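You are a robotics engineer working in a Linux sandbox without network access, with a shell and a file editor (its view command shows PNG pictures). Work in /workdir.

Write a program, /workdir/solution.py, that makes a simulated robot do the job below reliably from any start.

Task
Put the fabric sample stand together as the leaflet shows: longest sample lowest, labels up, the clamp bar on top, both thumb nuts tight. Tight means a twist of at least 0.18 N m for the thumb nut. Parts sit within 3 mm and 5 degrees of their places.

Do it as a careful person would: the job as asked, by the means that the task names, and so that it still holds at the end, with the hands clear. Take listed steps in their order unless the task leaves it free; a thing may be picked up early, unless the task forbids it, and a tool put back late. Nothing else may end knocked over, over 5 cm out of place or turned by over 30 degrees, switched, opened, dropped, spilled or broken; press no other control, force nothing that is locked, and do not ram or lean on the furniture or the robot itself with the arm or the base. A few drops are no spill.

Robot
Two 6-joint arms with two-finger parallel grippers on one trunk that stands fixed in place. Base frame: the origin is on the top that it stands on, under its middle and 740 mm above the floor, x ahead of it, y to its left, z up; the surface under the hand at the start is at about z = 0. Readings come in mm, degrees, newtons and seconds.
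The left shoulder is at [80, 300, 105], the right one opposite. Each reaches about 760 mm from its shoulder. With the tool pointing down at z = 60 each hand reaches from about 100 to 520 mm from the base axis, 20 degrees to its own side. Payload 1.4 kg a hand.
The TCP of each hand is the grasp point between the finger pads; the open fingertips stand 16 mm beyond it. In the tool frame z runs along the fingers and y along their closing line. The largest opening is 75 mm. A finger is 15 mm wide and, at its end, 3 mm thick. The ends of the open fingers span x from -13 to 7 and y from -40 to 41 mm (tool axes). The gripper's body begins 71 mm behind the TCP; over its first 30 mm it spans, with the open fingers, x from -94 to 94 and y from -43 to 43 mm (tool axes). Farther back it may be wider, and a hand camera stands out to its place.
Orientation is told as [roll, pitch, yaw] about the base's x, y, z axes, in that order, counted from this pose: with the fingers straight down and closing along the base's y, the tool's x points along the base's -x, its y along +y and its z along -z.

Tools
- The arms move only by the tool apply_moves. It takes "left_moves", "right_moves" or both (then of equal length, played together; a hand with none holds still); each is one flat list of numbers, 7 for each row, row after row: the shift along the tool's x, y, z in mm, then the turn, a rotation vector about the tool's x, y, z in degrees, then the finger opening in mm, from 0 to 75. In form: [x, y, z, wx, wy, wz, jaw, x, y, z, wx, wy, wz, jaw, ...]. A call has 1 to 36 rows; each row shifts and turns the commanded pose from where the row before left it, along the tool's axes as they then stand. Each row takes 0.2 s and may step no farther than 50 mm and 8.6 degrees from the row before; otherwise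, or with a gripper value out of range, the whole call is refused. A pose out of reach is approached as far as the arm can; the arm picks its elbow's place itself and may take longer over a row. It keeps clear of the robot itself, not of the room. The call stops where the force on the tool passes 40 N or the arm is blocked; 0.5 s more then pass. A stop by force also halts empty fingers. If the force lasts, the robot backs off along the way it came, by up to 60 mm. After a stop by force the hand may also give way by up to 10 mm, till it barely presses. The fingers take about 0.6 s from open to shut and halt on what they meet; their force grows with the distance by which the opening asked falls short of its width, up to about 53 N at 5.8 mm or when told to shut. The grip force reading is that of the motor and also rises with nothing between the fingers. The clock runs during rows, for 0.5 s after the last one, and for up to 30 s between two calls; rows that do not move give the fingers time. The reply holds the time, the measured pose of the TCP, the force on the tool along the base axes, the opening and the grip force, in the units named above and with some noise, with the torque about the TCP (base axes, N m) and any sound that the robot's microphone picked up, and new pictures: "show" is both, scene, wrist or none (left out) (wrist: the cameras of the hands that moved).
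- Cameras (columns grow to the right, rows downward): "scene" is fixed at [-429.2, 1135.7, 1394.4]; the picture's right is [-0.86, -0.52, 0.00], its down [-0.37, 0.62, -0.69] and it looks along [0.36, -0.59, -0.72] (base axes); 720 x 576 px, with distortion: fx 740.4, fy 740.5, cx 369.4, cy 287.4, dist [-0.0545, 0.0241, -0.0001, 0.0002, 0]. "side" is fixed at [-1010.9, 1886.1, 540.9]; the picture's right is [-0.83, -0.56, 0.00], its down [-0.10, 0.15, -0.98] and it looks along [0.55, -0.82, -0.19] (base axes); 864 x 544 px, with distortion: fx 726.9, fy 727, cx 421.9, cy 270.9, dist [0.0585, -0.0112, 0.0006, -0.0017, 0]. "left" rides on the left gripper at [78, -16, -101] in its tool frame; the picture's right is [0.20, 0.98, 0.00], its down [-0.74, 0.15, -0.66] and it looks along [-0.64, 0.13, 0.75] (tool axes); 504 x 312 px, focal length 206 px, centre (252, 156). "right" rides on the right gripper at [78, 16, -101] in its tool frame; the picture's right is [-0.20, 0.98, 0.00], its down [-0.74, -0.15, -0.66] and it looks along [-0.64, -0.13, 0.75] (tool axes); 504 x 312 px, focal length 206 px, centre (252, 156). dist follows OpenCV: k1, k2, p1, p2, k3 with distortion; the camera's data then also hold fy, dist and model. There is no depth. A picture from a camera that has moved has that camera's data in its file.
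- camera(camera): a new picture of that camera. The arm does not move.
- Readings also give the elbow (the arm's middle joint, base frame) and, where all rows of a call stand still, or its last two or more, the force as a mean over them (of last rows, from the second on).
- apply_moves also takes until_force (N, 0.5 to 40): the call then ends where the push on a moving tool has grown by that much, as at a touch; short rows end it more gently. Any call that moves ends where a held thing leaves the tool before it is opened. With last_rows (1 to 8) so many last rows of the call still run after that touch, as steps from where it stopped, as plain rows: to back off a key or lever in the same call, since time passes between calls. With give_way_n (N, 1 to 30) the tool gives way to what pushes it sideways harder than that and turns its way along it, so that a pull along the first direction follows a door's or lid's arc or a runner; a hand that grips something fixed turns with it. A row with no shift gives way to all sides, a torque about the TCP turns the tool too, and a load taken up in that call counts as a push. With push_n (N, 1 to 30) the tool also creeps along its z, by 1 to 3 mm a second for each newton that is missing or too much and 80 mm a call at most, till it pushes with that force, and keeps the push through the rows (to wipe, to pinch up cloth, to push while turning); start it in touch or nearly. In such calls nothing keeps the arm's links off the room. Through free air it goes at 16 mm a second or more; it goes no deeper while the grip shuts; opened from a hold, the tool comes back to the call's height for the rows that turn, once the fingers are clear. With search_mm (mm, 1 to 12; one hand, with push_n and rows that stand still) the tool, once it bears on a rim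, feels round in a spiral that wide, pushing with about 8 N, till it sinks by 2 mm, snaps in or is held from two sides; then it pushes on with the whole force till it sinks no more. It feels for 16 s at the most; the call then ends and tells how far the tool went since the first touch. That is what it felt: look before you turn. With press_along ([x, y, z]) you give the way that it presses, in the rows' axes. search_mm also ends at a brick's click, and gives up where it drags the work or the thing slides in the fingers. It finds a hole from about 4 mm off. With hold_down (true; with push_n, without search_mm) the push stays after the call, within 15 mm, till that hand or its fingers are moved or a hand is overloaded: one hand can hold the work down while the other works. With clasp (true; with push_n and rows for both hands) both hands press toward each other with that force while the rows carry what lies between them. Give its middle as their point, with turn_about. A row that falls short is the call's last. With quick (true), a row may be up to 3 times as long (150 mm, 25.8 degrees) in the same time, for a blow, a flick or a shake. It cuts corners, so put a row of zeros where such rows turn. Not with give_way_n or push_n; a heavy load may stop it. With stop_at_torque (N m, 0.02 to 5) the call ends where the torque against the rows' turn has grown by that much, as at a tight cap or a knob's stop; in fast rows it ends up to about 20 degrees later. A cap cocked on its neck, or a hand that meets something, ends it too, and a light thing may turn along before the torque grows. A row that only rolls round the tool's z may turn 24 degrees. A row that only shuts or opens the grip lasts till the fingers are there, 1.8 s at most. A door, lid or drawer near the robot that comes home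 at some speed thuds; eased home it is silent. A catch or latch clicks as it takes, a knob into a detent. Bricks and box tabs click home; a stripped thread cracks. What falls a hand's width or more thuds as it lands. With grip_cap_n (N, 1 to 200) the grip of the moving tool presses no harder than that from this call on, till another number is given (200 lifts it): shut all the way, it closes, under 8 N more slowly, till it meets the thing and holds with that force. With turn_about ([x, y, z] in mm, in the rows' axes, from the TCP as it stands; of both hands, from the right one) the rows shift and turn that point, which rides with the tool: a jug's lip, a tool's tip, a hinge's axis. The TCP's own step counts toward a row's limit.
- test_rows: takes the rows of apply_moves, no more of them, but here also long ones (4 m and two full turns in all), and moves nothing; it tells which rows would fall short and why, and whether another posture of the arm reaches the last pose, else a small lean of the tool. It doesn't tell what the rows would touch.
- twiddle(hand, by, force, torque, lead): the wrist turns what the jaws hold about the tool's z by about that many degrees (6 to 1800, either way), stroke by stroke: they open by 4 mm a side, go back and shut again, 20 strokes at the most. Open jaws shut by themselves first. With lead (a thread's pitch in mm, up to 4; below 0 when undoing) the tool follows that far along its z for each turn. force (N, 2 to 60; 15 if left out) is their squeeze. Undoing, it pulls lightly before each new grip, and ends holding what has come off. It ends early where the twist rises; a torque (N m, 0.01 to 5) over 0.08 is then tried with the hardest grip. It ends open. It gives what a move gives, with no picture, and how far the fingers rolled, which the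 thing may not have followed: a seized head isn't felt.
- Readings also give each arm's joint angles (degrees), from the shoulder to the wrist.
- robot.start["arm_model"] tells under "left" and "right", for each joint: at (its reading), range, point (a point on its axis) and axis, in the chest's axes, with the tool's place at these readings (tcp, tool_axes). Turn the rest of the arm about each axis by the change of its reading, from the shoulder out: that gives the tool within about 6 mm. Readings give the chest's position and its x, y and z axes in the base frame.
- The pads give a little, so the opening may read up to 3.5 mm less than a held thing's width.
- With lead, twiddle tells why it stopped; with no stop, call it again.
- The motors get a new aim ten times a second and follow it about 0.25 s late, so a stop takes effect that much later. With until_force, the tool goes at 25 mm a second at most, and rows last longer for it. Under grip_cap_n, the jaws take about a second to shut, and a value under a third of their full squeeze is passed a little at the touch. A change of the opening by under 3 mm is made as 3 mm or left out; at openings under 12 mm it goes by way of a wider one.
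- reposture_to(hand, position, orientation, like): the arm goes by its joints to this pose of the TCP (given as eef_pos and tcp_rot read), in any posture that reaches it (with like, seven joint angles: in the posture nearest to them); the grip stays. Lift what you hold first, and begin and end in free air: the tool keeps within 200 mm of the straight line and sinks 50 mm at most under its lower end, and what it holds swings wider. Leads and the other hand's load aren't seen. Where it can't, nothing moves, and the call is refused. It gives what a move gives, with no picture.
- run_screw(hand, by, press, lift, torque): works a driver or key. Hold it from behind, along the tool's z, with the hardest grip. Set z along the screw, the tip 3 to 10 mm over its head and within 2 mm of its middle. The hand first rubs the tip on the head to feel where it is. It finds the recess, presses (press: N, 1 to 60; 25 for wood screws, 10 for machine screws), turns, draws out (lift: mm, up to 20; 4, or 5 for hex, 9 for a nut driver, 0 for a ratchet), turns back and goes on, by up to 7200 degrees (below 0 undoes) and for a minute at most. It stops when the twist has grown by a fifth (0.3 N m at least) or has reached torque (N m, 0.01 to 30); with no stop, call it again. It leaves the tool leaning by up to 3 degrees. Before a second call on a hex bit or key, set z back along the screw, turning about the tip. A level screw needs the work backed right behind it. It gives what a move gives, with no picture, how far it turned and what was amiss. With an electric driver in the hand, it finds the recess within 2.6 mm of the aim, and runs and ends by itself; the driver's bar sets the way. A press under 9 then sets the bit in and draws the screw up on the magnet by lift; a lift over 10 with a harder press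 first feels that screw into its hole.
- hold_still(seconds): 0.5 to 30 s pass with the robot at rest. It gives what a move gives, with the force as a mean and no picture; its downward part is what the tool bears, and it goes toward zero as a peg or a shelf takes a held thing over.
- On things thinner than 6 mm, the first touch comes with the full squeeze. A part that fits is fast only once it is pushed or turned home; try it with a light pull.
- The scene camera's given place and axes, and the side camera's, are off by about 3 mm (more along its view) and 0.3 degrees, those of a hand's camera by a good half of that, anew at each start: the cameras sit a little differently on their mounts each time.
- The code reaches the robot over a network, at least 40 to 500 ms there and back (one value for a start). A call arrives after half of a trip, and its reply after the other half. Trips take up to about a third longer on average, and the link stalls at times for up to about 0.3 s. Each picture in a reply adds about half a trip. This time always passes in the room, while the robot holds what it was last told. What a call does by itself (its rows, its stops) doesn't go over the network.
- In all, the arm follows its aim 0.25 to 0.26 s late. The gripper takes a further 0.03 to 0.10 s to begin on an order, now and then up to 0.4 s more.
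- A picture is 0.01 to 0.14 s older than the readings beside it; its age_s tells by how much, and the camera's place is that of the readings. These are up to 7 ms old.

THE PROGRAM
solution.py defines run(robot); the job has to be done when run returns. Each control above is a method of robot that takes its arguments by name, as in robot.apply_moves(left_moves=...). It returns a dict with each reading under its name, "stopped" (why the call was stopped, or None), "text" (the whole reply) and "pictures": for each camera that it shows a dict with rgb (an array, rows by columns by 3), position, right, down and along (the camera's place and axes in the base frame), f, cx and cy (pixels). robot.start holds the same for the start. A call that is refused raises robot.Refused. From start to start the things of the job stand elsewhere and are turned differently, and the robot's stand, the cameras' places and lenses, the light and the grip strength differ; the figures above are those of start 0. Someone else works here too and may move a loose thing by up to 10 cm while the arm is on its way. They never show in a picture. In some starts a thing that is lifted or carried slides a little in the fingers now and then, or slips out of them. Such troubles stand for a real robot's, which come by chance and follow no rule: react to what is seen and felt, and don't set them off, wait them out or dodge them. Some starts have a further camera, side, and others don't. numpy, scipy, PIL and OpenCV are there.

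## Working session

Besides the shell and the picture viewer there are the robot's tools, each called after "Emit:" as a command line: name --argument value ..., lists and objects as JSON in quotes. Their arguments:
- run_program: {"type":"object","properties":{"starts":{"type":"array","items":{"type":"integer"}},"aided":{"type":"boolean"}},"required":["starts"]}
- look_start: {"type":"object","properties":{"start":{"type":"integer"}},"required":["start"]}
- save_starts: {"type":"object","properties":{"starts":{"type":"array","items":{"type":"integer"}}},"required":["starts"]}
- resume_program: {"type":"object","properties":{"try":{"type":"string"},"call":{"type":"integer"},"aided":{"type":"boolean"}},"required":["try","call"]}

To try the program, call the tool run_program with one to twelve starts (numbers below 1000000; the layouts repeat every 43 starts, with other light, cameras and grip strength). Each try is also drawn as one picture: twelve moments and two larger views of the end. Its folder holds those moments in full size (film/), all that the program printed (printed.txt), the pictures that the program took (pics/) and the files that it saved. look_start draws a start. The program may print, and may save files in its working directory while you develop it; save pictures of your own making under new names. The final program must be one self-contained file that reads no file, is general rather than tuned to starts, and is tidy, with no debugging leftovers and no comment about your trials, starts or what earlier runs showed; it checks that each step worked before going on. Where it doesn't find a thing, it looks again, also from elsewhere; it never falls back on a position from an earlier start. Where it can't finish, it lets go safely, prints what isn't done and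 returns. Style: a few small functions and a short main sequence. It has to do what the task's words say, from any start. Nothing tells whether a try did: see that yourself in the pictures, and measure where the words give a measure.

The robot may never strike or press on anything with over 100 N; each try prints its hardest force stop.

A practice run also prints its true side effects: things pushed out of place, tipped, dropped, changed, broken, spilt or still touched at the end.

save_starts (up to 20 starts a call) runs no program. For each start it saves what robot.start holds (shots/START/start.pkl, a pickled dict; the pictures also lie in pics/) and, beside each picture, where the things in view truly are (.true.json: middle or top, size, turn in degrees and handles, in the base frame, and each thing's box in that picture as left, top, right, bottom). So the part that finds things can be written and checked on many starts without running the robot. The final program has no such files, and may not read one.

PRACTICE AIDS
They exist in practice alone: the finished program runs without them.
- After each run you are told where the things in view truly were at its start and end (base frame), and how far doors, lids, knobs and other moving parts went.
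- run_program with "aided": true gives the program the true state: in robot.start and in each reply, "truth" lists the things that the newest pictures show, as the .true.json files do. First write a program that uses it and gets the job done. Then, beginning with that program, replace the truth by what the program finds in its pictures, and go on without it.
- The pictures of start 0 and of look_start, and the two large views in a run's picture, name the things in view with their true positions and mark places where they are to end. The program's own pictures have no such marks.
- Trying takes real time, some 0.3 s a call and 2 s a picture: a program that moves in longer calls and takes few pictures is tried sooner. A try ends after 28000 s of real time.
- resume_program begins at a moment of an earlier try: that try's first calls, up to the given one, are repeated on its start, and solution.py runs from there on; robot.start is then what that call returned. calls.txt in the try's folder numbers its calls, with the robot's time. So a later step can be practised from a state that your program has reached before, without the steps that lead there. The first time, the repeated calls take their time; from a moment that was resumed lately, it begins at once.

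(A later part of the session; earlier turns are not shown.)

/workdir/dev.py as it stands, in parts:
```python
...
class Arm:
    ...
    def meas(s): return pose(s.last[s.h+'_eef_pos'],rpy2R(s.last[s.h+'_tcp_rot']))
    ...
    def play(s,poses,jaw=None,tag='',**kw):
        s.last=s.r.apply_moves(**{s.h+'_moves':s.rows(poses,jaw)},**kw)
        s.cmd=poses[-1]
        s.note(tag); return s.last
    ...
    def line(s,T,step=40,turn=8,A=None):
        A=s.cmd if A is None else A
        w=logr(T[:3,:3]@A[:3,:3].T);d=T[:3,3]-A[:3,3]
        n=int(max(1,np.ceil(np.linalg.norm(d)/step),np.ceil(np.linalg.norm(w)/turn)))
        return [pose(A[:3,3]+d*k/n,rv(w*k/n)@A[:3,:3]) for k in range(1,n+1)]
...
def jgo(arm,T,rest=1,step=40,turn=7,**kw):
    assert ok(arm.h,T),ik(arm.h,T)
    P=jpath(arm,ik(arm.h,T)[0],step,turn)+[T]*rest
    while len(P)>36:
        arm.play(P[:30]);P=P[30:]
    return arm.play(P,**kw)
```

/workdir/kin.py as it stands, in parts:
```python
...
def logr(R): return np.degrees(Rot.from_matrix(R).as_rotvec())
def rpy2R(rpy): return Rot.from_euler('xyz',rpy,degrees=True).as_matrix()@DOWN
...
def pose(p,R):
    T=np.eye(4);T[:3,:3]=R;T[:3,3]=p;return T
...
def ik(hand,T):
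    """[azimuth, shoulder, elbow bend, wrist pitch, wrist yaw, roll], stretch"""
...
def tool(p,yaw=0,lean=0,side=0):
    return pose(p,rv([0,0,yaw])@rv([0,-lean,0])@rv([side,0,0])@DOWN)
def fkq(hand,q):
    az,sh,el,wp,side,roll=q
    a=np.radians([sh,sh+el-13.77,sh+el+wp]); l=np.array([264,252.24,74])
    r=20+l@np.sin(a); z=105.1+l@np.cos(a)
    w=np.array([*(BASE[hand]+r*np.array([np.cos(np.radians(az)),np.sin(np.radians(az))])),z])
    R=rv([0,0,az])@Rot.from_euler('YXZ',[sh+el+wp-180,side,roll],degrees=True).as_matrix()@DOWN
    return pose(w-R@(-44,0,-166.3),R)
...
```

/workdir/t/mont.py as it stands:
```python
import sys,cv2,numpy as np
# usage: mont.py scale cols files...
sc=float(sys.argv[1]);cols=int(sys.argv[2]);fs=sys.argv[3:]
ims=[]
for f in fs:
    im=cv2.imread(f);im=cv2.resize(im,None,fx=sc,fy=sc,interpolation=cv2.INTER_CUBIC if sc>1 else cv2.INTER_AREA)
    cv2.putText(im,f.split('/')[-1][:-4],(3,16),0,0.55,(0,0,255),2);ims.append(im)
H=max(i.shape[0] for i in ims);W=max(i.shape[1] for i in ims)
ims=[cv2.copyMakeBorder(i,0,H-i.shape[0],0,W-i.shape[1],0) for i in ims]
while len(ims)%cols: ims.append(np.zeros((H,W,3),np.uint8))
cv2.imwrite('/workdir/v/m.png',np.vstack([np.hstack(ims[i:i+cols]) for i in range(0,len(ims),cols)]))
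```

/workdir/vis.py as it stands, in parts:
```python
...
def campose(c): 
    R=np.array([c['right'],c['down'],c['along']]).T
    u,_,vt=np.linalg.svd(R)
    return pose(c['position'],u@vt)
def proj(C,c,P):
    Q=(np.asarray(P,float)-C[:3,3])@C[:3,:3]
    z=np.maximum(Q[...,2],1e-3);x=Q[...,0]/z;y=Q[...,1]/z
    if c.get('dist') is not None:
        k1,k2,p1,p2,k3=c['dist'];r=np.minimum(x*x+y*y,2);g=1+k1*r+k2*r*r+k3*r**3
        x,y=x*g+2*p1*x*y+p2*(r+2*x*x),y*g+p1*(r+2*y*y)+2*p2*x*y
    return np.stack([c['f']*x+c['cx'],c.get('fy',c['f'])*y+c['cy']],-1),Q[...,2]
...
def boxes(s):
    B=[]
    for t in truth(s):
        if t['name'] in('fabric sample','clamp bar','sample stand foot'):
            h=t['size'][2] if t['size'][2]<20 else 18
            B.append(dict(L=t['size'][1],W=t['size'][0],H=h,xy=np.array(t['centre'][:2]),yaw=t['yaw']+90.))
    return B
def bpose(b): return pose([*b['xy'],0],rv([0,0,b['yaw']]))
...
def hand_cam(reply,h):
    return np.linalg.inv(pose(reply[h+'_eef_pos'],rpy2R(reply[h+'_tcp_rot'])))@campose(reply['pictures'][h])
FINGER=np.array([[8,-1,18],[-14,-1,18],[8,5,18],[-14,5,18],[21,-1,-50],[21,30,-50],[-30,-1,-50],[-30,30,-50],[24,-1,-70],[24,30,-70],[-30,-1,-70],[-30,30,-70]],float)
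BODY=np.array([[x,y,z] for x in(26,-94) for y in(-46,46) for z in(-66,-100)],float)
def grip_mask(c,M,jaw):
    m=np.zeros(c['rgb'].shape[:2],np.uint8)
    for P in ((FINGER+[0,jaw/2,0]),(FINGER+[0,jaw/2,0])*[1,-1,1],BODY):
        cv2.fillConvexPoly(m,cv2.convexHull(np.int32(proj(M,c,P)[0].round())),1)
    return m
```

View /workdir/v/m.png

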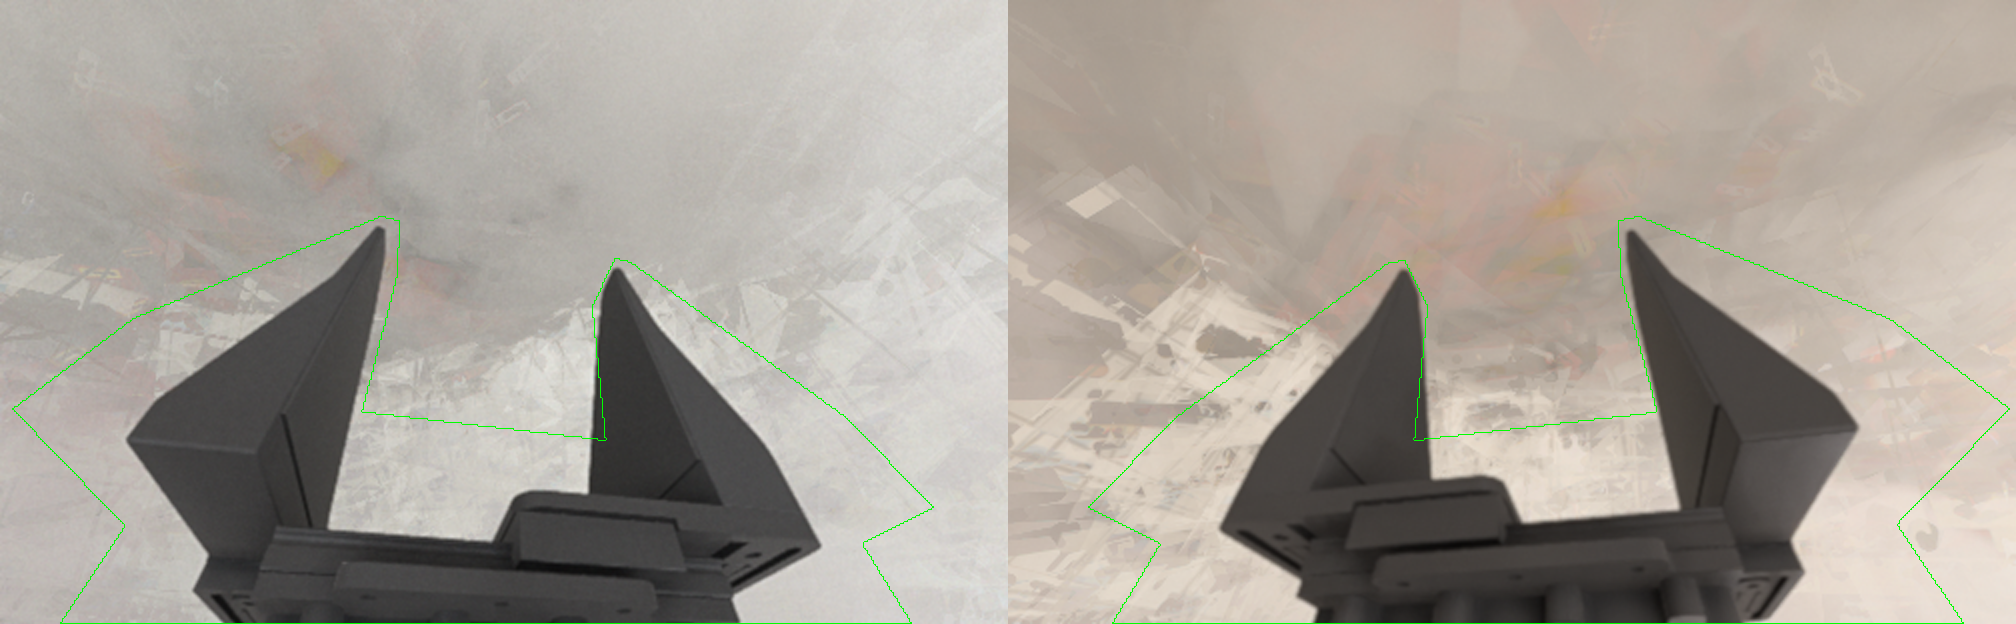

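```bash
cd /workdir; python3 - <<'E'
import re
s=open('vis.py').read()
s=s.replace("[21,-1,-50],[21,30,-50],[-30,-1,-50],[-30,30,-50],[24,-1,-70],[24,30,-70],[-30,-1,-70],[-30,30,-70]","[9,-1,-50],[9,28,-50],[-32,-1,-50],[-32,28,-50],[9,-1,-72],[9,28,-72],[-50,-1,-72],[-50,28,-72]").replace("(26,-94)","(9,-94)").replace("(-66,-100)","(-69,-100)")
open('vis.py','w').write(s)
E
cat >> vis.py <<'E'
from scipy.ndimage import map_coordinates
from scipy.optimize import least_squares
def box_edges(b,eye,step=6):
    """points, tangents, outward dirs, kinds in the box frame; eye in box frame. kind 0 silhouette, 1 crease, 2 bottom"""
    L,W,H=b['L']/2,b['W']/2,b['H'];out=[]
    for n,t,d,l in (((1,0,0),(0,1,0),L,W),((-1,0,0),(0,1,0),L,W),((0,1,0),(1,0,0),W,L),((0,-1,0),(1,0,0),W,L)):
        n=np.array(n,float);t=np.array(t,float)
        s=np.linspace(-l+5,l-5,int(2*l/step))[:,None]
        facing=eye@n>d
        for z,k in (((H,1),(0,2)) if facing else ((H,0),)):
            P=n*d+s*t+[0,0,z]
            out.append(np.c_[P,np.tile(t,(len(s),1)),np.tile(n,(len(s),1)),np.full(len(s),k)])
    return np.vstack(out)
def hidden(P,eye,b,pad=2):
    T=np.linalg.inv(bpose(b));p=P@T[:3,:3].T+T[:3,3];e=T[:3,:3]@eye+T[:3,3]
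    lo=np.array([-b['L']/2-pad,-b['W']/2-pad,0]);hi=np.array([b['L']/2+pad,b['W']/2+pad,b['H']+pad])
    d=p-e;d[np.abs(d)<1e-9]=1e-9
    t0=(lo-e)/d;t1=(hi-e)/d
    a=np.minimum(t0,t1).max(1);z=np.maximum(t0,t1).min(1)
    return (a<z)&(a<1)
def measure(img,mask,C,c,B,i,rad):
    b=B[i];T=bpose(b);eye=np.linalg.inv(T)[:3]@C[:,3]
    E=box_edges(b,eye);W=lambda P:P@T[:3,:3].T+T[:3,3]
    P=W(E[:,:3]);uv,z=proj(C,c,P)
    t=proj(C,c,W(E[:,:3]+E[:,3:6]))[0]-uv;sc=np.linalg.norm(t,axis=1);t/=sc[:,None]+1e-9
    n=np.c_[-t[:,1],t[:,0]];n*=np.sign(((proj(C,c,W(E[:,:3]+E[:,6:9]))[0]-uv)*n).sum(1))[:,None]
    h,w=mask.shape
    ok=(z>30)&(z<520)&(uv[:,0]>3)&(uv[:,0]<w-4)&(uv[:,1]>3)&(uv[:,1]<h-4)
    for j,o in enumerate(B):
        if j!=i: ok&=~hidden(P,C[:3,3],o)
    ok[ok]=mask[uv[ok,1].astype(int),uv[ok,0].astype(int)]==0
    if ok.sum()<3: return np.zeros((0,9))
    E,uv,t,n=E[ok],uv[ok],t[ok],n[ok]
    top=E[:,:3].copy();top[:,2]=b['H'];bot=E[:,:3].copy();bot[:,2]=0
    sep=np.abs(((proj(C,c,W(top))[0]-proj(C,c,W(bot))[0])*n).sum(1))
    s=np.arange(-rad-2,rad+2.01,.5)
    G=uv[:,None,None]+s[None,:,None,None]*n[:,None,None]+np.arange(-2,3)[None,None,:,None]*t[:,None,None]
    G=G.astype(np.float32)
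    prof=cv2.remap(img,G[...,0].reshape(len(uv),-1),G[...,1].reshape(len(uv),-1),cv2.INTER_LINEAR,borderMode=cv2.BORDER_REPLICATE).reshape(len(uv),len(s),5,3).mean(2)
    g=prof[:,2:]-prof[:,:-2];s=s[1:-1]
    mag=np.linalg.norm(g,axis=2);lum=g.sum(2)/3**.5
    k=E[:,9][:,None]
    sc=np.where(k==0,mag,np.where(k==1,-lum,lum))
    j=1+np.argmax(sc[:,1:-1]*np.exp(-.5*(s[1:-1]/(rad))**2),1);r=np.arange(len(j))
    a,m,e=sc[r,j-1],sc[r,j],sc[r,j+1]
    good=(m>=a)&(m>=e)&(m>5)
    off=s[j]+.5*np.clip(.5*(a-e)/np.minimum(a-2*m+e,-1e-6),-1,1)
    return np.c_[E[:,:3],uv+off[:,None]*n,n,E[:,9],sep][good]
def nudge(C,x): return pose(C[:3,3]+x[:3],rv(x[3:6])@C[:3,:3])
def fit_cam(c,mask,B,C,rads=(16,12,8,5,3,2,2),wt=None):
    img=cv2.GaussianBlur(c['rgb'].astype(np.float32),(0,0),.7);C0=C;x=np.zeros(6)
    for rad in rads:
        Ms=[measure(img,mask,C,c,B,i,rad) for i in range(len(B))]
        P=np.vstack([m[:,:3]@bpose(b)[:3,:3].T+bpose(b)[:3,3] for m,b in zip(Ms,B)]);M=np.vstack(Ms)
        def res(x): return np.r_[((proj(nudge(C0,x),c,P)[0]-M[:,3:5])*M[:,5:7]).sum(1),x[:3]/10,x[3:]/4]
        r=least_squares(res,x,loss='cauchy',f_scale=max(.4,rad/4));x=r.x;C=nudge(C0,x)
    return C,Ms,r.fun[:-6]
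E
cat > t/ba.py <<'E'
import sys;sys.path.insert(0,'/workdir')
from vis import *
from scipy.sparse import lil_matrix
run=sys.argv[1];st=int(run.split('start')[1])
log=pickle.load(open(f'runs/{run}/log.pkl','rb'))
B=boxes(st);V=[]
for l in log[1:]:
    h=l['hand'];r=l['reply']
    if h not in r['pictures']: continue
    c=r['pictures'][h];mask=cv2.dilate(grip_mask(c,hand_cam(r,h),r[h+'_width']),np.ones((3,3)))
    C,Ms,res=fit_cam(c,mask,B,campose(c))
    V.append(dict(l=l,h=h,c=c,mask=mask,C=C,Ms=Ms))
fi=[i for i,b in enumerate(B) if b['W']>60][0]
B0=[dict(b) for b in B]
for it in range(3):
    C0=[v['C'] for v in V];nb=len(B)
    def unpack(x):
        BB=[dict(b,xy=b0['xy']+x[3*i:3*i+2],yaw=b0['yaw']+x[3*i+2]) for i,(b,b0) in enumerate(zip(B,B0))]
        return BB,x[3*nb],[nudge(C,x[3*nb+4+6*k:3*nb+10+6*k]) for k,C in enumerate(C0)]
    def res(x):
        BB,H,Cs=unpack(x);Ts=[bpose(b) for b in BB];out=[]
        for v,C in zip(V,Cs):
            P=np.vstack([(m[:,:3]*[1,1,(1+H/18 if i==fi else 1)])@T[:3,:3].T+T[:3,3] for i,(m,T) in enumerate(zip(v['Ms'],Ts))]);M=np.vstack(v['Ms'])
            out.append(((proj(C,v['c'],P)[0]-M[:,3:5])*M[:,5:7]).sum(1)+x[3*nb+1+M[:,7].astype(int)]*0)
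        out.append(x[:3*nb]*2);out.append(x[3*nb+4:]*.01)
        return np.concatenate(out)
    x=np.zeros(3*nb+4+6*len(V));n=len(res(x));S=lil_matrix((n,len(x)),dtype=int);k=0
    for i,v in enumerate(V):
        m=sum(len(m) for m in v['Ms']);S[k:k+m,:3*nb+4]=1;S[k:k+m,3*nb+4+6*i:3*nb+10+6*i]=1;k+=m
    for i in range(3*nb): S[k+i,i]=1
    for i in range(6*len(V)): S[k+3*nb+i,3*nb+4+i]=1
    r=least_squares(res,x,jac_sparsity=S,loss='soft_l1',f_scale=.3,max_nfev=15,x_scale='jac')
    B,H,Cs=unpack(r.x);B[fi]['H']*=1+H/18
    kinds=np.concatenate([np.vstack(v['Ms'])[:,7] for v in V]);f=r.fun[:len(kinds)]
    print('H',B[fi]['H'],[(np.median(f[kinds==k]).round(2),np.median(np.abs(f[kinds==k])).round(2)) for k in range(3)])
    for v,C in zip(V,Cs): v['C'],v['Ms'],v['res']=fit_cam(v['c'],v['mask'],B,C,(3,2))
print(r.x[:3*nb].reshape(-1,3).T)
for v in V:
    h=v['h'];r=v['l']['reply'];Tm=pose(r[h+'_eef_pos'],rpy2R(r[h+'_tcp_rot']));Tt=v['C']@np.linalg.inv(hand_cam(r,h))
    v['qm']=ik(h,Tm)[0];v['Tm']=Tm;v['Tt']=Tt
    print(h[0],f"{v['l']['tag']:8s}",v['qm'].round(0),'dp',(Tt[:3,3]-Tm[:3,3]).round(1),'dr',logr(Tt[:3,:3]@Tm[:3,:3].T).round(1),'dq',(ik(h,Tt)[0]-v['qm']).round(1),len(v['res']),np.median(np.abs(v['res'])).round(2))
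pickle.dump((V,B),open(f'runs/{run}/ba.pkl','wb'))
E
time python3 t/ba.py 005_start0
```

```text
H 18.749475470397833 [(np.float64(0.02), np.float64(0.12)), (np.float64(-0.04), np.float64(0.17)), (np.float64(0.13), np.float64(0.24))]
H 18.87718451478485 [(np.float64(0.02), np.float64(0.11)), (np.float64(-0.04), np.float64(0.16)), (np.float64(0.11), np.float64(0.22))]
H 18.93973648554034 [(np.float64(0.02), np.float64(0.11)), (np.float64(-0.03), np.float64(0.17)), (np.float64(0.1), np.float64(0.21))]
[[ 0.5   0.13  0.23 -0.53 -0.37  0.11 -0.28 -1.12  0.16]
 [-1.78  1.45  4.46 -0.38  2.66 -1.32 -1.13 -0.03  0.62]
 [-0.39 -0.01  0.15  0.16  0.22  0.28 -0.2   0.32 -0.05]]
l foot     [-44.  25.  69.  70.  13.  42.] dp [-2.   4.1 -1.2] dr [ 1.4  0.2 -3.5] dq [-0.  -0.4  0.8 -0.1 -0.1 -3.7] 306 0.13
l j0 1.5   [-43.  25.  70.  70.  13.  42.] dp [-2.6  3.3 -1.3] dr [ 1.4  0.3 -3.6] dq [-0.2 -0.3  0.6 -0.  -0.1 -3.6] 292 0.14
l j0 -1.5  [-45.  25.  70.  70.  13.  42.] dp [-0.4  5.5 -1.6] dr [ 1.4  0.2 -3.2] dq [ 0.2 -0.3  0.7 -0.1 -0.1 -3.6] 309 0.14
l j1 2     [-44.  27.  70.  70.  13.  42.] dp [-2.   3.9 -1.1] dr [ 1.3  0.4 -3.5] dq [-0.  -0.2  0.6  0.  -0.1 -3.6] 303 0.15
l j1 -2    [-44.  25.  70.  70.  13.  42.] dp [-2.5  3.8 -1.9] dr [ 1.5  0.3 -3.5] dq [-0.1 -0.3  0.8 -0.1 -0.  -3.6] 303 0.14
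l j2 2     [-44.  25.  71.  70.  13.  42.] dp [-1.5  4.2 -1.2] dr [ 1.3  0.3 -3.4] dq [ 0.  -0.2  0.6 -0.  -0.1 -3.6] 314 0.13
l j2 -2    [-44.  25.  69.  70.  13.  42.] dp [-1.7  4.2 -1.3] dr [ 1.5  0.3 -3.4] dq [-0.  -0.2  0.5  0.1 -0.1 -3.6] 277 0.12
l j3 2     [-44.  25.  70.  71.  13.  42.] dp [-1.7  4.4 -0.9] dr [ 1.3  0.3 -3.4] dq [ 0.  -0.3  0.6 -0.  -0.1 -3.6] 309 0.13
l j3 -2    [-44.  25.  70.  69.  13.  42.] dp [-2.2  4.2 -1.4] dr [ 1.5  0.3 -3.4] dq [-0.  -0.3  0.6  0.  -0.1 -3.6] 277 0.11
l j4 2     [-44.  25.  70.  69.  15.  42.] dp [-1.4  4.3 -1.2] dr [ 1.5  0.4 -3.3] dq [ 0.1 -0.2  0.5  0.1 -0.2 -3.6] 288 0.13
l j4 -2    [-44.  25.  70.  69.  12.  42.] dp [-0.7  4.6 -1.3] dr [ 1.5  0.2 -3.3] dq [ 0.1 -0.1  0.3  0.1 -0.  -3.6] 287 0.13
l j5 2     [-44.  25.  70.  69.  13.  44.] dp [-2.   4.1 -1.3] dr [ 1.4  0.3 -3.5] dq [-0.  -0.3  0.6 -0.  -0.1 -3.7] 304 0.14
l j5 -2    [-44.  25.  70.  69.  13.  41.] dp [-1.3  4.3 -1.3] dr [ 1.4  0.3 -3.3] dq [ 0.1 -0.2  0.6 -0.  -0.1 -3.6] 292 0.14
l rand     [  8.   1. 100.  75.   3.  43.] dp [-9.   2.7  1.7] dr [-0.3 -0.4 -3.6] dq [ 0.8 -1.9  1.5 -0.2 -0.7 -4.3] 122 0.14
l rand     [-28.  16.  75.  80. -15. -65.] dp [ 3.6 -0.8  1. ] dr [-0.4 -1.1 -3. ] dq [ 0.1  0.  -0.3 -0.1 -0.3 -3.3] 330 0.2
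l rand     [-13.   3.  96.  83.  -2. -16.] dp [ 1.9  2.1 -0.1] dr [-1.  -0.4 -3.6] dq [ 0.4 -0.3  0.2 -0.3 -0.8 -4. ] 440 0.14
l rand     [-54.   8.  83.  80.   8.  -2.] dp [ 0.7  1.7 -0.6] dr [ 0.9  0.1 -3.5] dq [-0.1 -0.1  0.3  0.  -0.1 -3.4] 382 0.15
l rand     [-19.  17.  77.  81.   8. -36.] dp [2.  2.3 0.5] dr [-0.2  0.1 -3. ] dq [ 0.4 -0.4  0.4 -0.4 -0.6 -3.4] 288 0.15
l rand     [-41. -17. 110.  73.  -5. -46.] dp [ 1.2 -0.6 -0.4] dr [ 0.2 -0.9 -3.1] dq [-0.4 -0.3  0.4 -0.3  0.1 -2.9] 299 0.12
l rand     [-57.  19.  71.  79.  17.  69.] dp [-1.3  4.4 -1.8] dr [ 1.8  0.7 -3.1] dq [ 0.2  0.4 -0.2  0.7 -0.2 -3.5] 441 0.13
l rand     [-30.  14.  80.  74. -10. -63.] dp [ 3.  -2.2  0.5] dr [ 0.1 -0.7 -3.3] dq [-0.1  0.4 -0.5  0.2 -0.3 -3.3] 310 0.18
l rand     [  1.  12.  81.  84. -18. -62.] dp [3.2 1.5 0.4] dr [-0.5 -1.7 -3. ] dq [ 0.5 -0.4  0.4 -0.5 -0.8 -3.6] 359 0.16
l rand     [-27. -16. 110.  75.   8.  41.] dp [-3.7  4.9  0.4] dr [ 0.5  0.6 -3.3] dq [ 0.6 -0.5  0.3  0.5 -0.6 -3.9] 255 0.18
l rand     [-16.  16.  72.  84. -10. -29.] dp [1.8 1.5 0.5] dr [-0.2 -1.  -3.1] dq [ 0.1 -0.4  0.4 -0.4 -0.4 -3.3] 411 0.16
l rand     [-43.  24.  67.  75.   1.   9.] dp [ 0.7  2.4 -0.9] dr [ 0.8 -0.2 -3.6] dq [-0.   0.1  0.   0.2 -0.2 -3.7] 344 0.15
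l rand     [ -7.   4.  88.  82.  -6. -34.] dp [2.2 2.3 0.7] dr [-0.3 -0.7 -3.2] dq [ 0.4 -0.1 -0.1 -0.1 -0.6 -3.6] 417 0.18
l rand     [-53.  14.  81.  81.   1.   3.] dp [ 1.7  1.9 -1.1] dr [ 0.3  0.2 -3.5] dq [ 0.1  0.1  0.1  0.  -0.2 -3.6] 375 0.17
l rand     [-11.  18.  71.  85.  13.  32.] dp [-3.7  4.   1.6] dr [-0.1  0.8 -3.7] dq [ 0.5 -0.8  0.7 -0.1 -0.8 -4.2] 171 0.16
l rand     [-23.  18.  78.  81.  -7.   2.] dp [1.7 4.9 0.3] dr [-0.2 -0.3 -3. ] dq [ 0.6 -0.1 -0.   0.1 -0.2 -3.6] 420 0.16
l rand     [ -5.  -5. 103.  70.  -2.  27.] dp [-3.1  3.2  0.3] dr [ 0.1 -0.1 -3.8] dq [ 0.5 -0.4  0.3  0.2 -0.8 -4.2] 221 0.18
l rand     [-22.   2.  94.  73.   4. -27.] dp [2.1 2.8 0.6] dr [-0. -0. -3.] dq [ 0.6 -0.2  0.1 -0.1 -0.7 -3.5] 350 0.13
l rand     [  8. -13. 102.  82. -12. -49.] dp [1.1 2.  1.3] dr [-0.1 -1.3 -3.2] dq [ 0.7 -0.5  0.1 -0.  -0.9 -3.9] 434 0.15
l rand     [-29. -13. 113.  55.  -2.   7.] dp [-0.4  4.3 -0.1] dr [ 1.1 -0.7 -3.3] dq [ 0.3 -0.4  0.3  0.2 -0.3 -3.8] 440 0.13
l rand     [-20.  16.  82.  79.  -5.  64.] dp [-5.5  3.3  0.1] dr [-0.2 -0.6 -3.7] dq [ 0.1 -1.1  1.4 -0.5 -0.2 -3.8] 211 0.09
l rand     [-35.  28.  55.  81.  11.  32.] dp [-0.7  4.1  0.3] dr [ 1.1  0.5 -3. ] dq [ 0.2  0.  -0.1  0.4 -0.3 -3.3] 189 0.11
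r foot     [ 48.  33.  58.  74. -14. -45.] dp [-6.5  1.3  1.3] dr [-0.3 -0.   0.2] dq [ 0.8 -0.7  0.7  0.3 -0.4 -0.6] 327 0.11
r j0 1.5   [ 49.  33.  58.  75. -14. -46.] dp [-4.7 -0.5  1.4] dr [-0.3 -0.  -0.3] dq [ 0.5 -0.6  0.6  0.4 -0.4 -0.7] 327 0.13
r j0 -1.5  [ 47.  33.  58.  75. -14. -46.] dp [-6.7  1.2  1.8] dr [-0.2 -0.1  0.1] dq [ 0.9 -0.8  0.8  0.3 -0.4 -0.7] 311 0.14
r j1 2     [ 48.  35.  58.  75. -14. -46.] dp [-4.4 -0.5  1.4] dr [-0.3 -0.1 -0.3] dq [ 0.5 -0.7  0.7  0.3 -0.4 -0.7] 331 0.13
r j1 -2    [ 48.  34.  57.  75. -14. -46.] dp [-4.7 -0.1  0.6] dr [-0.4  0.  -0.3] dq [ 0.6 -0.4  0.5  0.4 -0.4 -0.8] 334 0.11
r j2 2     [ 48.  34.  59.  75. -14. -46.] dp [-4.7 -0.3  1.2] dr [-0.3 -0.1 -0.3] dq [ 0.6 -0.7  0.8  0.2 -0.4 -0.8] 341 0.12
r j2 -2    [ 48.  34.  55.  75. -14. -46.] dp [-5.2 -0.2  1.3] dr [-0.3 -0.1 -0.2] dq [ 0.6 -0.7  0.8  0.3 -0.5 -0.7] 311 0.13
r j3 2     [ 48.  34.  57.  76. -14. -46.] dp [-4.7 -0.2  1. ] dr [-0.3 -0.  -0.3] dq [ 0.5 -0.6  0.7  0.2 -0.4 -0.8] 346 0.14
r j3 -2    [ 48.  34.  57.  74. -14. -46.] dp [-5.1 -0.1  1.2] dr [-0.3 -0.1 -0.2] dq [ 0.6 -0.6  0.7  0.3 -0.5 -0.7] 316 0.13
r j4 2     [ 48.  34.  57.  75. -13. -46.] dp [-4.5 -0.4  1.2] dr [-0.4 -0.2 -0.2] dq [ 0.6 -0.6  0.7  0.3 -0.6 -0.7] 326 0.15
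r j4 -2    [ 48.  34.  57.  75. -16. -46.] dp [-5.  -0.   1.1] dr [-0.3 -0.  -0.2] dq [ 0.6 -0.6  0.7  0.3 -0.4 -0.7] 312 0.13
r j5 2     [ 48.  34.  57.  75. -15. -45.] dp [-4.6 -0.5  1.1] dr [-0.3 -0.2 -0.4] dq [ 0.6 -0.7  0.8  0.3 -0.6 -0.9] 298 0.12
r j5 -2    [ 48.  34.  57.  75. -15. -47.] dp [-4.4 -0.3  1. ] dr [-0.4 -0.1 -0.2] dq [ 0.5 -0.5  0.5  0.4 -0.5 -0.7] 324 0.11
r rand     [ 13.  -3. 104.  73.  -2.  -2.] dp [-3.  -1.3  4.9] dr [ 0.1 -0.3 -0.3] dq [-0.2 -0.9 -0.3  0.9  0.1 -0.1] 217 0.17
r rand     [ 53.   1.  93.  73. -12. -48.] dp [-6.6 -0.8  2.5] dr [-0.3 -0.   0.1] dq [ 1.1 -0.6  0.   1.  -0.4 -0.9] 466 0.17
r rand     [ 14.   6.  88.  72. -13. -29.] dp [-2.8  0.7  3.5] dr [ 0.2  0.1 -0.4] dq [ 0.1 -0.3 -0.5  1.   0.1 -0.6] 116 0.12
r rand     [ -2. -16. 108.  85.  10.  65.] dp [-0.5 -5.3  3.8] dr [ 0.7 -0.7 -0.2] dq [-2.2 -0.4 -0.7  0.7  0.9  2. ] 329 0.09
r rand     [ 48.  15.  77.  86.   9. -16.] dp [-3.2 -2.1  3.1] dr [-0.2 -0.3  0. ] dq [ 0.4 -0.8  0.2  0.5 -0.4 -0.3] 341 0.14
r rand     [ 43.  -1. 102.  76.  -5.  11.] dp [-4.  -1.6  3.9] dr [ 0.1 -0.1 -0.2] dq [ 0.3 -0.9 -0.   0.9 -0.  -0.5] 311 0.12
r rand     [ 50.   6.  94.  70.   4. -23.] dp [-3.2 -3.6  2.7] dr [-0.5 -0.4 -0.1] dq [ 0.3 -0.9  0.4  0.7 -0.7 -0.4] 344 0.19
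r rand     [ 5.  3. 93. 69. 17. 64.] dp [-3.3 -5.1  3.3] dr [ 0.5 -0.6 -0.7] dq [-1.1 -1.3  0.7  0.1  0.6  0.3] 231 0.15
r rand     [ 47.   6.  93.  77.  -4. -10.] dp [-3.1 -2.2  3.1] dr [ 0.1 -0.1 -0.1] dq [ 0.2 -0.9  0.3  0.5 -0.1 -0.3] 311 0.16
r rand     [ 56.  19.  69.  80. -11. -12.] dp [-4.6 -1.2  2.4] dr [-0.2 -0.  -0.2] dq [ 0.6 -0.5  0.1  0.7 -0.3 -0.7] 319 0.14
r rand     [49.  0. 97. 75. -7. 32.] dp [-2.6 -2.8  3.4] dr [-0.1 -0.  -0.2] dq [ 0.1 -0.6 -0.1  0.9 -0.1 -0.2] 334 0.17
r rand     [44. 29. 63. 74. 11. 48.] dp [-3.6 -4.2  3.7] dr [-0.3 -0.5 -0.5] dq [ 0.2 -1.5  1.5 -0.2 -0.6 -0.5] 245 0.21
r rand     [ 50.  -2. 100.  72.  -3.  30.] dp [-1.3 -3.7  3.3] dr [-0.   0.1 -0.2] dq [-0.3 -0.6 -0.2  0.9  0.1  0.2] 327 0.14
r rand     [16.  6. 95. 74. 18. 53.] dp [ 0.1 -5.6  4.3] dr [ 0.1 -0.5 -0.5] dq [-1.  -0.7 -0.2  0.6  0.   0.6] 300 0.19
r rand     [  4.   3.  99.  72.   8. -59.] dp [-2.6  0.7  5.2] dr [ 0.4 -0.2  0.1] dq [-0.  -0.7 -0.4  0.8  0.4  0.1] 213 0.08
r rand     [ 8.  3. 97. 77. -6. 51.] dp [-1.3 -3.4  3.3] dr [ 0.8 -0.6 -0.6] dq [-1.1 -0.9 -0.   0.1  0.7  0.4] 260 0.15
r rand     [28. -1. 96. 77. -0. -7.] dp [-3.2 -2.6  4.1] dr [-0.1 -0.3 -0.2] dq [-0.1 -1.   0.   0.7 -0.2 -0.2] 414 0.19
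r rand     [40. 18. 74. 79. 12. 50.] dp [ 2.9 -6.1  2.7] dr [ 0.2  0.2 -0.3] dq [-1.2 -0.2 -0.4  0.7  0.4  0.8] 303 0.16
r rand     [ 21.  -3.  95.  81.   4. -36.] dp [-3.3  0.1  4.6] dr [ 0.3 -0.2 -0. ] dq [ 0.2 -0.7 -0.4  0.8  0.2 -0.2] 328 0.17
r rand     [ 47.   9.  86.  77.  -2. -24.] dp [-4.5 -1.9  3.2] dr [-0.1 -0.1 -0.4] dq [ 0.4 -0.8  0.2  0.7 -0.2 -0.8] 402 0.18
r rand     [ 18. -15. 111.  77.   7.  66.] dp [-0.9 -4.   4.3] dr [ 0.4 -0.5 -0.1] dq [-1.2 -0.8 -0.4  0.8  0.4  1. ] 346 0.13
r rand     [ 42.  -5. 102.  74.  -9.  -2.] dp [-4.3 -2.5  3.3] dr [ 0.  -0.2 -0.2] dq [ 0.3 -1.1  0.2  0.8 -0.2 -0.5] 344 0.17
real	1m47.634s
user	1m53.755s
sys	0m3.232s
```

```bash
cd /workdir; python3 - <<'E'
from vis import *
V,B=pickle.load(open('runs/005_start0/ba.pkl','rb'))
def rect(v,T,xs,ys,z,k,plane='xy'):
    X,Y=np.meshgrid(np.arange(xs[0],xs[1],1/k),np.arange(ys[0],ys[1],1/k))
    P=np.stack([X,Y,X*0+z],-1) if plane=='xy' else np.stack([X,X*0+z,-Y],-1)
    uv,d=proj(v['C'],v['c'],P@T[:3,:3].T+T[:3,3]);uv=uv.astype(np.float32)
    im=cv2.remap(v['c']['rgb'],uv[...,0],uv[...,1],cv2.INTER_CUBIC)
    w=cv2.remap(1-v['mask'],uv[...,0],uv[...,1],cv2.INTER_NEAREST)*(d>0)/np.maximum(d,1)**4
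    return im,w
rows=[]
for b in B:
    if b['W']>60: continue
    acc=0;ws=1e-20
    for v in V:
        if v['l']['tag']!='rand': continue
        im,w=rect(v,bpose(b),(b['L']/2-110,b['L']/2+10),(-30,30),b['H'],5);acc=acc+im*w[...,None];ws=ws+w
    im=np.uint8(acc/ws[...,None])
    for x in range(0,121,10): cv2.line(im,(x*5,0),(x*5,15),(255,255,255))
    g=cv2.GaussianBlur(im.astype(np.float32).sum(2),(0,0),6)
    p=[np.unravel_index(np.argmin(g[100:200,a:a+200]),(100,200)) for a in(50,330)]
    print(b['L'],[( (q[1]+a)/5-110,(q[0]+100)/5-30) for q,a in zip(p,(50,330))])
    rows.append(im)
f=[b for b in B if b['W']>60][0];T=bpose(f);side=[]
for v in V:
    e=np.linalg.inv(T)[:3]@v['C'][:,3]
    if abs(e[1])>100 and v['l']['tag']=='rand':
        im,w=rect(v,T,(20,140),(-110,10),0,5,'xz')
        if (w>0).mean()>.8: side.append((np.linalg.norm(e-[70,0,70]),im))
side.sort(key=lambda a:a[0]);S=[s[1] for s in side[:3]]
for im in S:
    for x in range(0,121,10): cv2.line(im,(x*5,0),(x*5,15),(255,0,0));cv2.line(im,(0,x*5),(15,x*5),(255,0,0))
rows.append(rows[0]*0)
cv2.imwrite('v/m.png',np.vstack([np.hstack(rows[i:i+3]) for i in(0,3,6)]+[np.hstack(S)])[...,::-1])
E
```

```text
250.0 [(np.float64(-79.4), np.float64(0.1999999999999993)), (np.float64(-21.0), np.float64(0.0))]
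229.0 [(np.float64(-80.0), np.float64(0.6000000000000014)), (np.float64(-21.400000000000006), np.float64(0.3999999999999986))]
208.0 [(np.float64(-79.2), np.float64(-0.1999999999999993)), (np.float64(-21.599999999999994), np.float64(-0.8000000000000007))]
187.0 [(np.float64(-79.4), np.float64(0.1999999999999993)), (np.float64(-21.599999999999994), np.float64(0.1999999999999993))]
166.0 [(np.float64(-80.2), np.float64(0.3999999999999986)), (np.float64(-21.799999999999997), np.float64(0.3999999999999986))]
145.0 [(np.float64(-79.8), np.float64(0.1999999999999993)), (np.float64(-21.599999999999994), np.float64(0.0))]
124.0 [(np.float64(-81.2), np.float64(0.8000000000000007)), (np.float64(-22.400000000000006), np.float64(0.3999999999999986))]
102.0 [(np.float64(-80.4), np.float64(-0.1999999999999993)), (np.float64(-21.799999999999997), np.float64(-0.3999999999999986))]
```

View /workdir/v/m.png

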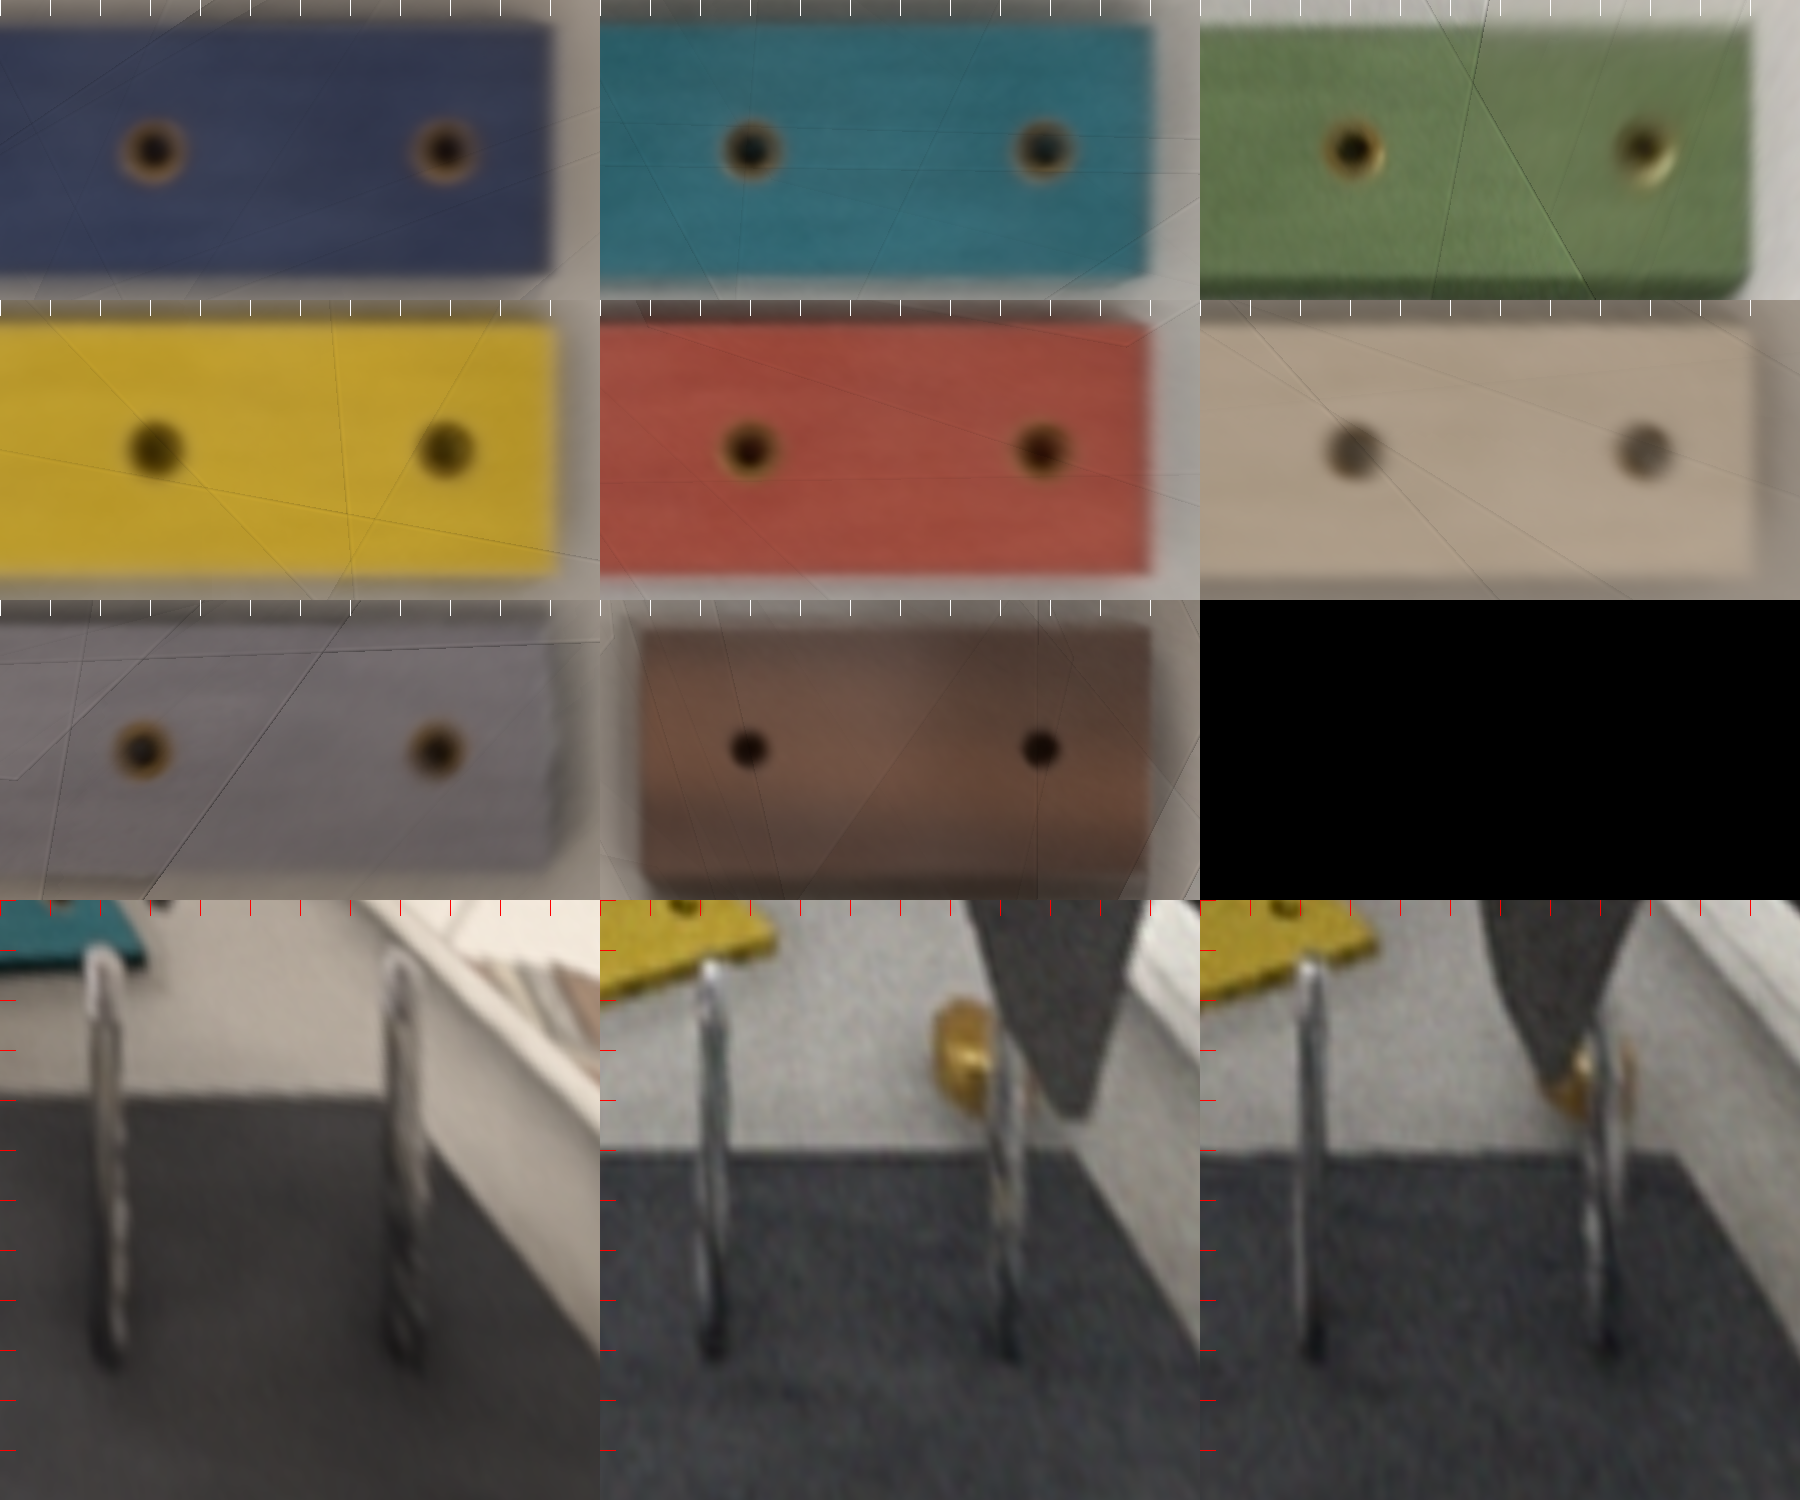

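```bash
cd /workdir
cat > solution.py <<'E'
import sys; sys.path.insert(0,'/workdir')
from dev import *
import dev
dev.print=lambda *a,**k:None
def run(robot):
    log=[];out=[]
    rng=np.random.default_rng(1)
    L=Arm(robot,'left',log);R=Arm(robot,'right',log)
    A=L if robot.start['pictures']['scene']['position'][0]<-400 else R; sg=1 if A is L else -1
    jgo(A,tool([380,sg*290,150],0,15))
    T=tool([380,sg*170,110],0,15)
    jgo(A,T);q0=ik(A.h,T)[0]
    d=np.array([.35,1.0,.8,.75,.8,.9])
    Q=lambda:ik(A.h,A.meas())[0]
    for style in ('pulse1','pulse2','step'):
        for i in range(36):
            q=Q();s=np.where(np.abs(q-q0)>1,-np.sign(q-q0),rng.choice([-1,1],6))
            a=rng.uniform(*{'pulse1':(1,3),'pulse2':(.8,2.2),'step':(.6,1.8)}[style],6)*d*s
            P={'pulse1':[q+a,q],'pulse2':[q+a,q+a,q],'step':[q+a,q+a]}[style]
            A.play([fkq(A.h,p) for p in P]);out.append((style,a,Q()-q))
    for i in range(10):
        q=q0+rng.uniform(-1,1,6)
        P=[q+d*k*(-1)**n for n,k in enumerate(np.linspace(2.4,.6,12))]+[q]
        A.play([fkq(A.h,p) for p in P]);out.append(('dither',q-q0,Q()-q))
    pickle.dump(out,open('out.pkl','wb'))
E
```

```text
(no output)
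```

Emit:
run_program --starts '[0,44]'

```text
start 0: the program crashed; ended at 123 s after 111 calls; force stops 0; side effects: none; picture: runs/006_start0/film.png
truly, at the start (base frame, mm): fabric sample middle [326.0, -241.0, 4.0], turned -90.0 degrees; fabric sample middle [351.0, 142.0, 4.0], turned -87.0 degrees; fabric sample middle [382.0, 447.0, 4.0], turned 46.0 degrees; fabric sample middle [361.0, -112.0, 4.0], turned -113.0 degrees; fabric sample middle [425.0, 258.0, 4.0], turned -91.0 degrees; fabric sample middle [448.0, -393.0, 4.0], turned -140.0 degrees; fabric sample middle [239.0, -382.0, 4.0], turned 53.0 degrees; clamp bar middle [121.0, -56.0, 5.0], turned 132.0 degrees; thumb nut middle [84.0, 121.0, 9.0], turned -24.0 degrees; thumb nut middle [500.0, -70.0, 9.0], turned -24.0 degrees; sample stand foot middle [365.0, 20.0, 49.0], turned -90.0 degrees; sample stand leaflet middle [662.0, 22.0, 133.0], turned -90.0 degrees
truly, at the end (base frame, mm): fabric sample middle [326.0, -241.0, 4.0], turned -90.0 degrees; fabric sample middle [351.0, 142.0, 4.0], turned -87.0 degrees; fabric sample middle [382.0, 447.0, 4.0], turned 46.0 degrees; fabric sample middle [361.0, -112.0, 4.0], turned -113.0 degrees; fabric sample middle [425.0, 258.0, 4.0], turned -91.0 degrees; fabric sample middle [448.0, -393.0, 4.0], turned -140.0 degrees; fabric sample middle [239.0, -382.0, 4.0], turned 53.0 degrees; clamp bar middle [121.0, -56.0, 5.0], turned 132.0 degrees; thumb nut middle [84.0, 121.0, 9.0], turned -24.0 degrees; thumb nut middle [500.0, -70.0, 9.0], turned -24.0 degrees; sample stand foot middle [365.0, 20.0, 49.0], turned -90.0 degrees; sample stand leaflet middle [662.0, 22.0, 133.0], turned -90.0 degrees
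Traceback (most recent call last):
  File "solution.py", line 24, in run
    A.play([fkq(A.h,p) for p in P]);out.append(('dither',q-q0,Q()-q))
    ~~~~~~^^^^^^^^^^^^^^^^^^^^^^^^^
  File "/workdir/dev.py", line 16, in play
    s.last=s.r.apply_moves(**{s.h+'_moves':s.rows(poses,jaw)},**kw)
           ~~~~~~~~~~~~~~~^^^^^^^^^^^^^^^^^^^^^^^^^^^^^^^^^^^^^^^^^
Refused: row 2 steps farther than a row can; nothing moved

start 44: the program crashed; ended at 125 s after 111 calls; force stops 0; side effects: none; picture: runs/006_start44/film.png
truly, at the start (base frame, mm): fabric sample middle [307.0, -271.0, 4.0], turned -85.0 degrees; fabric sample middle [313.0, 112.0, 4.0], turned -84.0 degrees; fabric sample middle [296.0, 357.0, 4.0], turned -126.0 degrees; fabric sample middle [466.0, -163.0, 4.0], turned 105.0 degrees; fabric sample middle [429.0, 213.0, 4.0], turned -80.0 degrees; fabric sample middle [154.0, -409.0, 4.0], turned -164.0 degrees; fabric sample middle [508.0, -434.0, 4.0], turned 69.0 degrees; clamp bar middle [276.0, -180.0, 5.0], turned 106.0 degrees; thumb nut middle [102.0, 182.0, 9.0], turned 171.0 degrees; thumb nut middle [502.0, 55.0, 9.0], turned 63.0 degrees; sample stand foot middle [365.0, -30.0, 49.0], turned -90.0 degrees; sample stand leaflet middle [686.0, -22.0, 133.0], turned -89.0 degrees
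truly, at the end (base frame, mm): fabric sample middle [307.0, -271.0, 4.0], turned -85.0 degrees; fabric sample middle [313.0, 112.0, 4.0], turned -84.0 degrees; fabric sample middle [296.0, 357.0, 4.0], turned -126.0 degrees; fabric sample middle [466.0, -163.0, 4.0], turned 105.0 degrees; fabric sample middle [429.0, 213.0, 4.0], turned -80.0 degrees; fabric sample middle [154.0, -409.0, 4.0], turned -164.0 degrees; fabric sample middle [508.0, -434.0, 4.0], turned 69.0 degrees; clamp bar middle [276.0, -180.0, 5.0], turned 106.0 degrees; thumb nut middle [102.0, 182.0, 9.0], turned 171.0 degrees; thumb nut middle [502.0, 55.0, 9.0], turned 63.0 degrees; sample stand foot middle [365.0, -30.0, 49.0], turned -90.0 degrees; sample stand leaflet middle [686.0, -22.0, 133.0], turned -89.0 degrees
Traceback (most recent call last):
  File "solution.py", line 24, in run
    A.play([fkq(A.h,p) for p in P]);out.append(('dither',q-q0,Q()-q))
    ~~~~~~^^^^^^^^^^^^^^^^^^^^^^^^^
  File "/workdir/dev.py", line 16, in play
    s.last=s.r.apply_moves(**{s.h+'_moves':s.rows(poses,jaw)},**kw)
           ~~~~~~~~~~~~~~~^^^^^^^^^^^^^^^^^^^^^^^^^^^^^^^^^^^^^^^^^
Refused: row 2 steps farther than a row can; nothing moved
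```

```bash
cd /workdir; python3 - <<'E'
from dev import *
import glob
for f in sorted(glob.glob('runs/006*/out.pkl')):
    out=pickle.load(open(f,'rb'));print(f)
    for st in('pulse1','pulse2','step'):
        A=np.array([o[1] for o in out if o[0]==st]);D=np.array([o[2] for o in out if o[0]==st])
        for j in range(6):
            i=np.argsort(A[:,j])[::2]
            print(st,j,' '.join(f'{a:.1f}:{abs(d):.2f}'.replace('0.','.') for a,d in zip(A[i,j],D[i,j])))
    print(np.array([o[2] for o in out if o[0]=='dither']).T)
E
```

```text
(no output)
```

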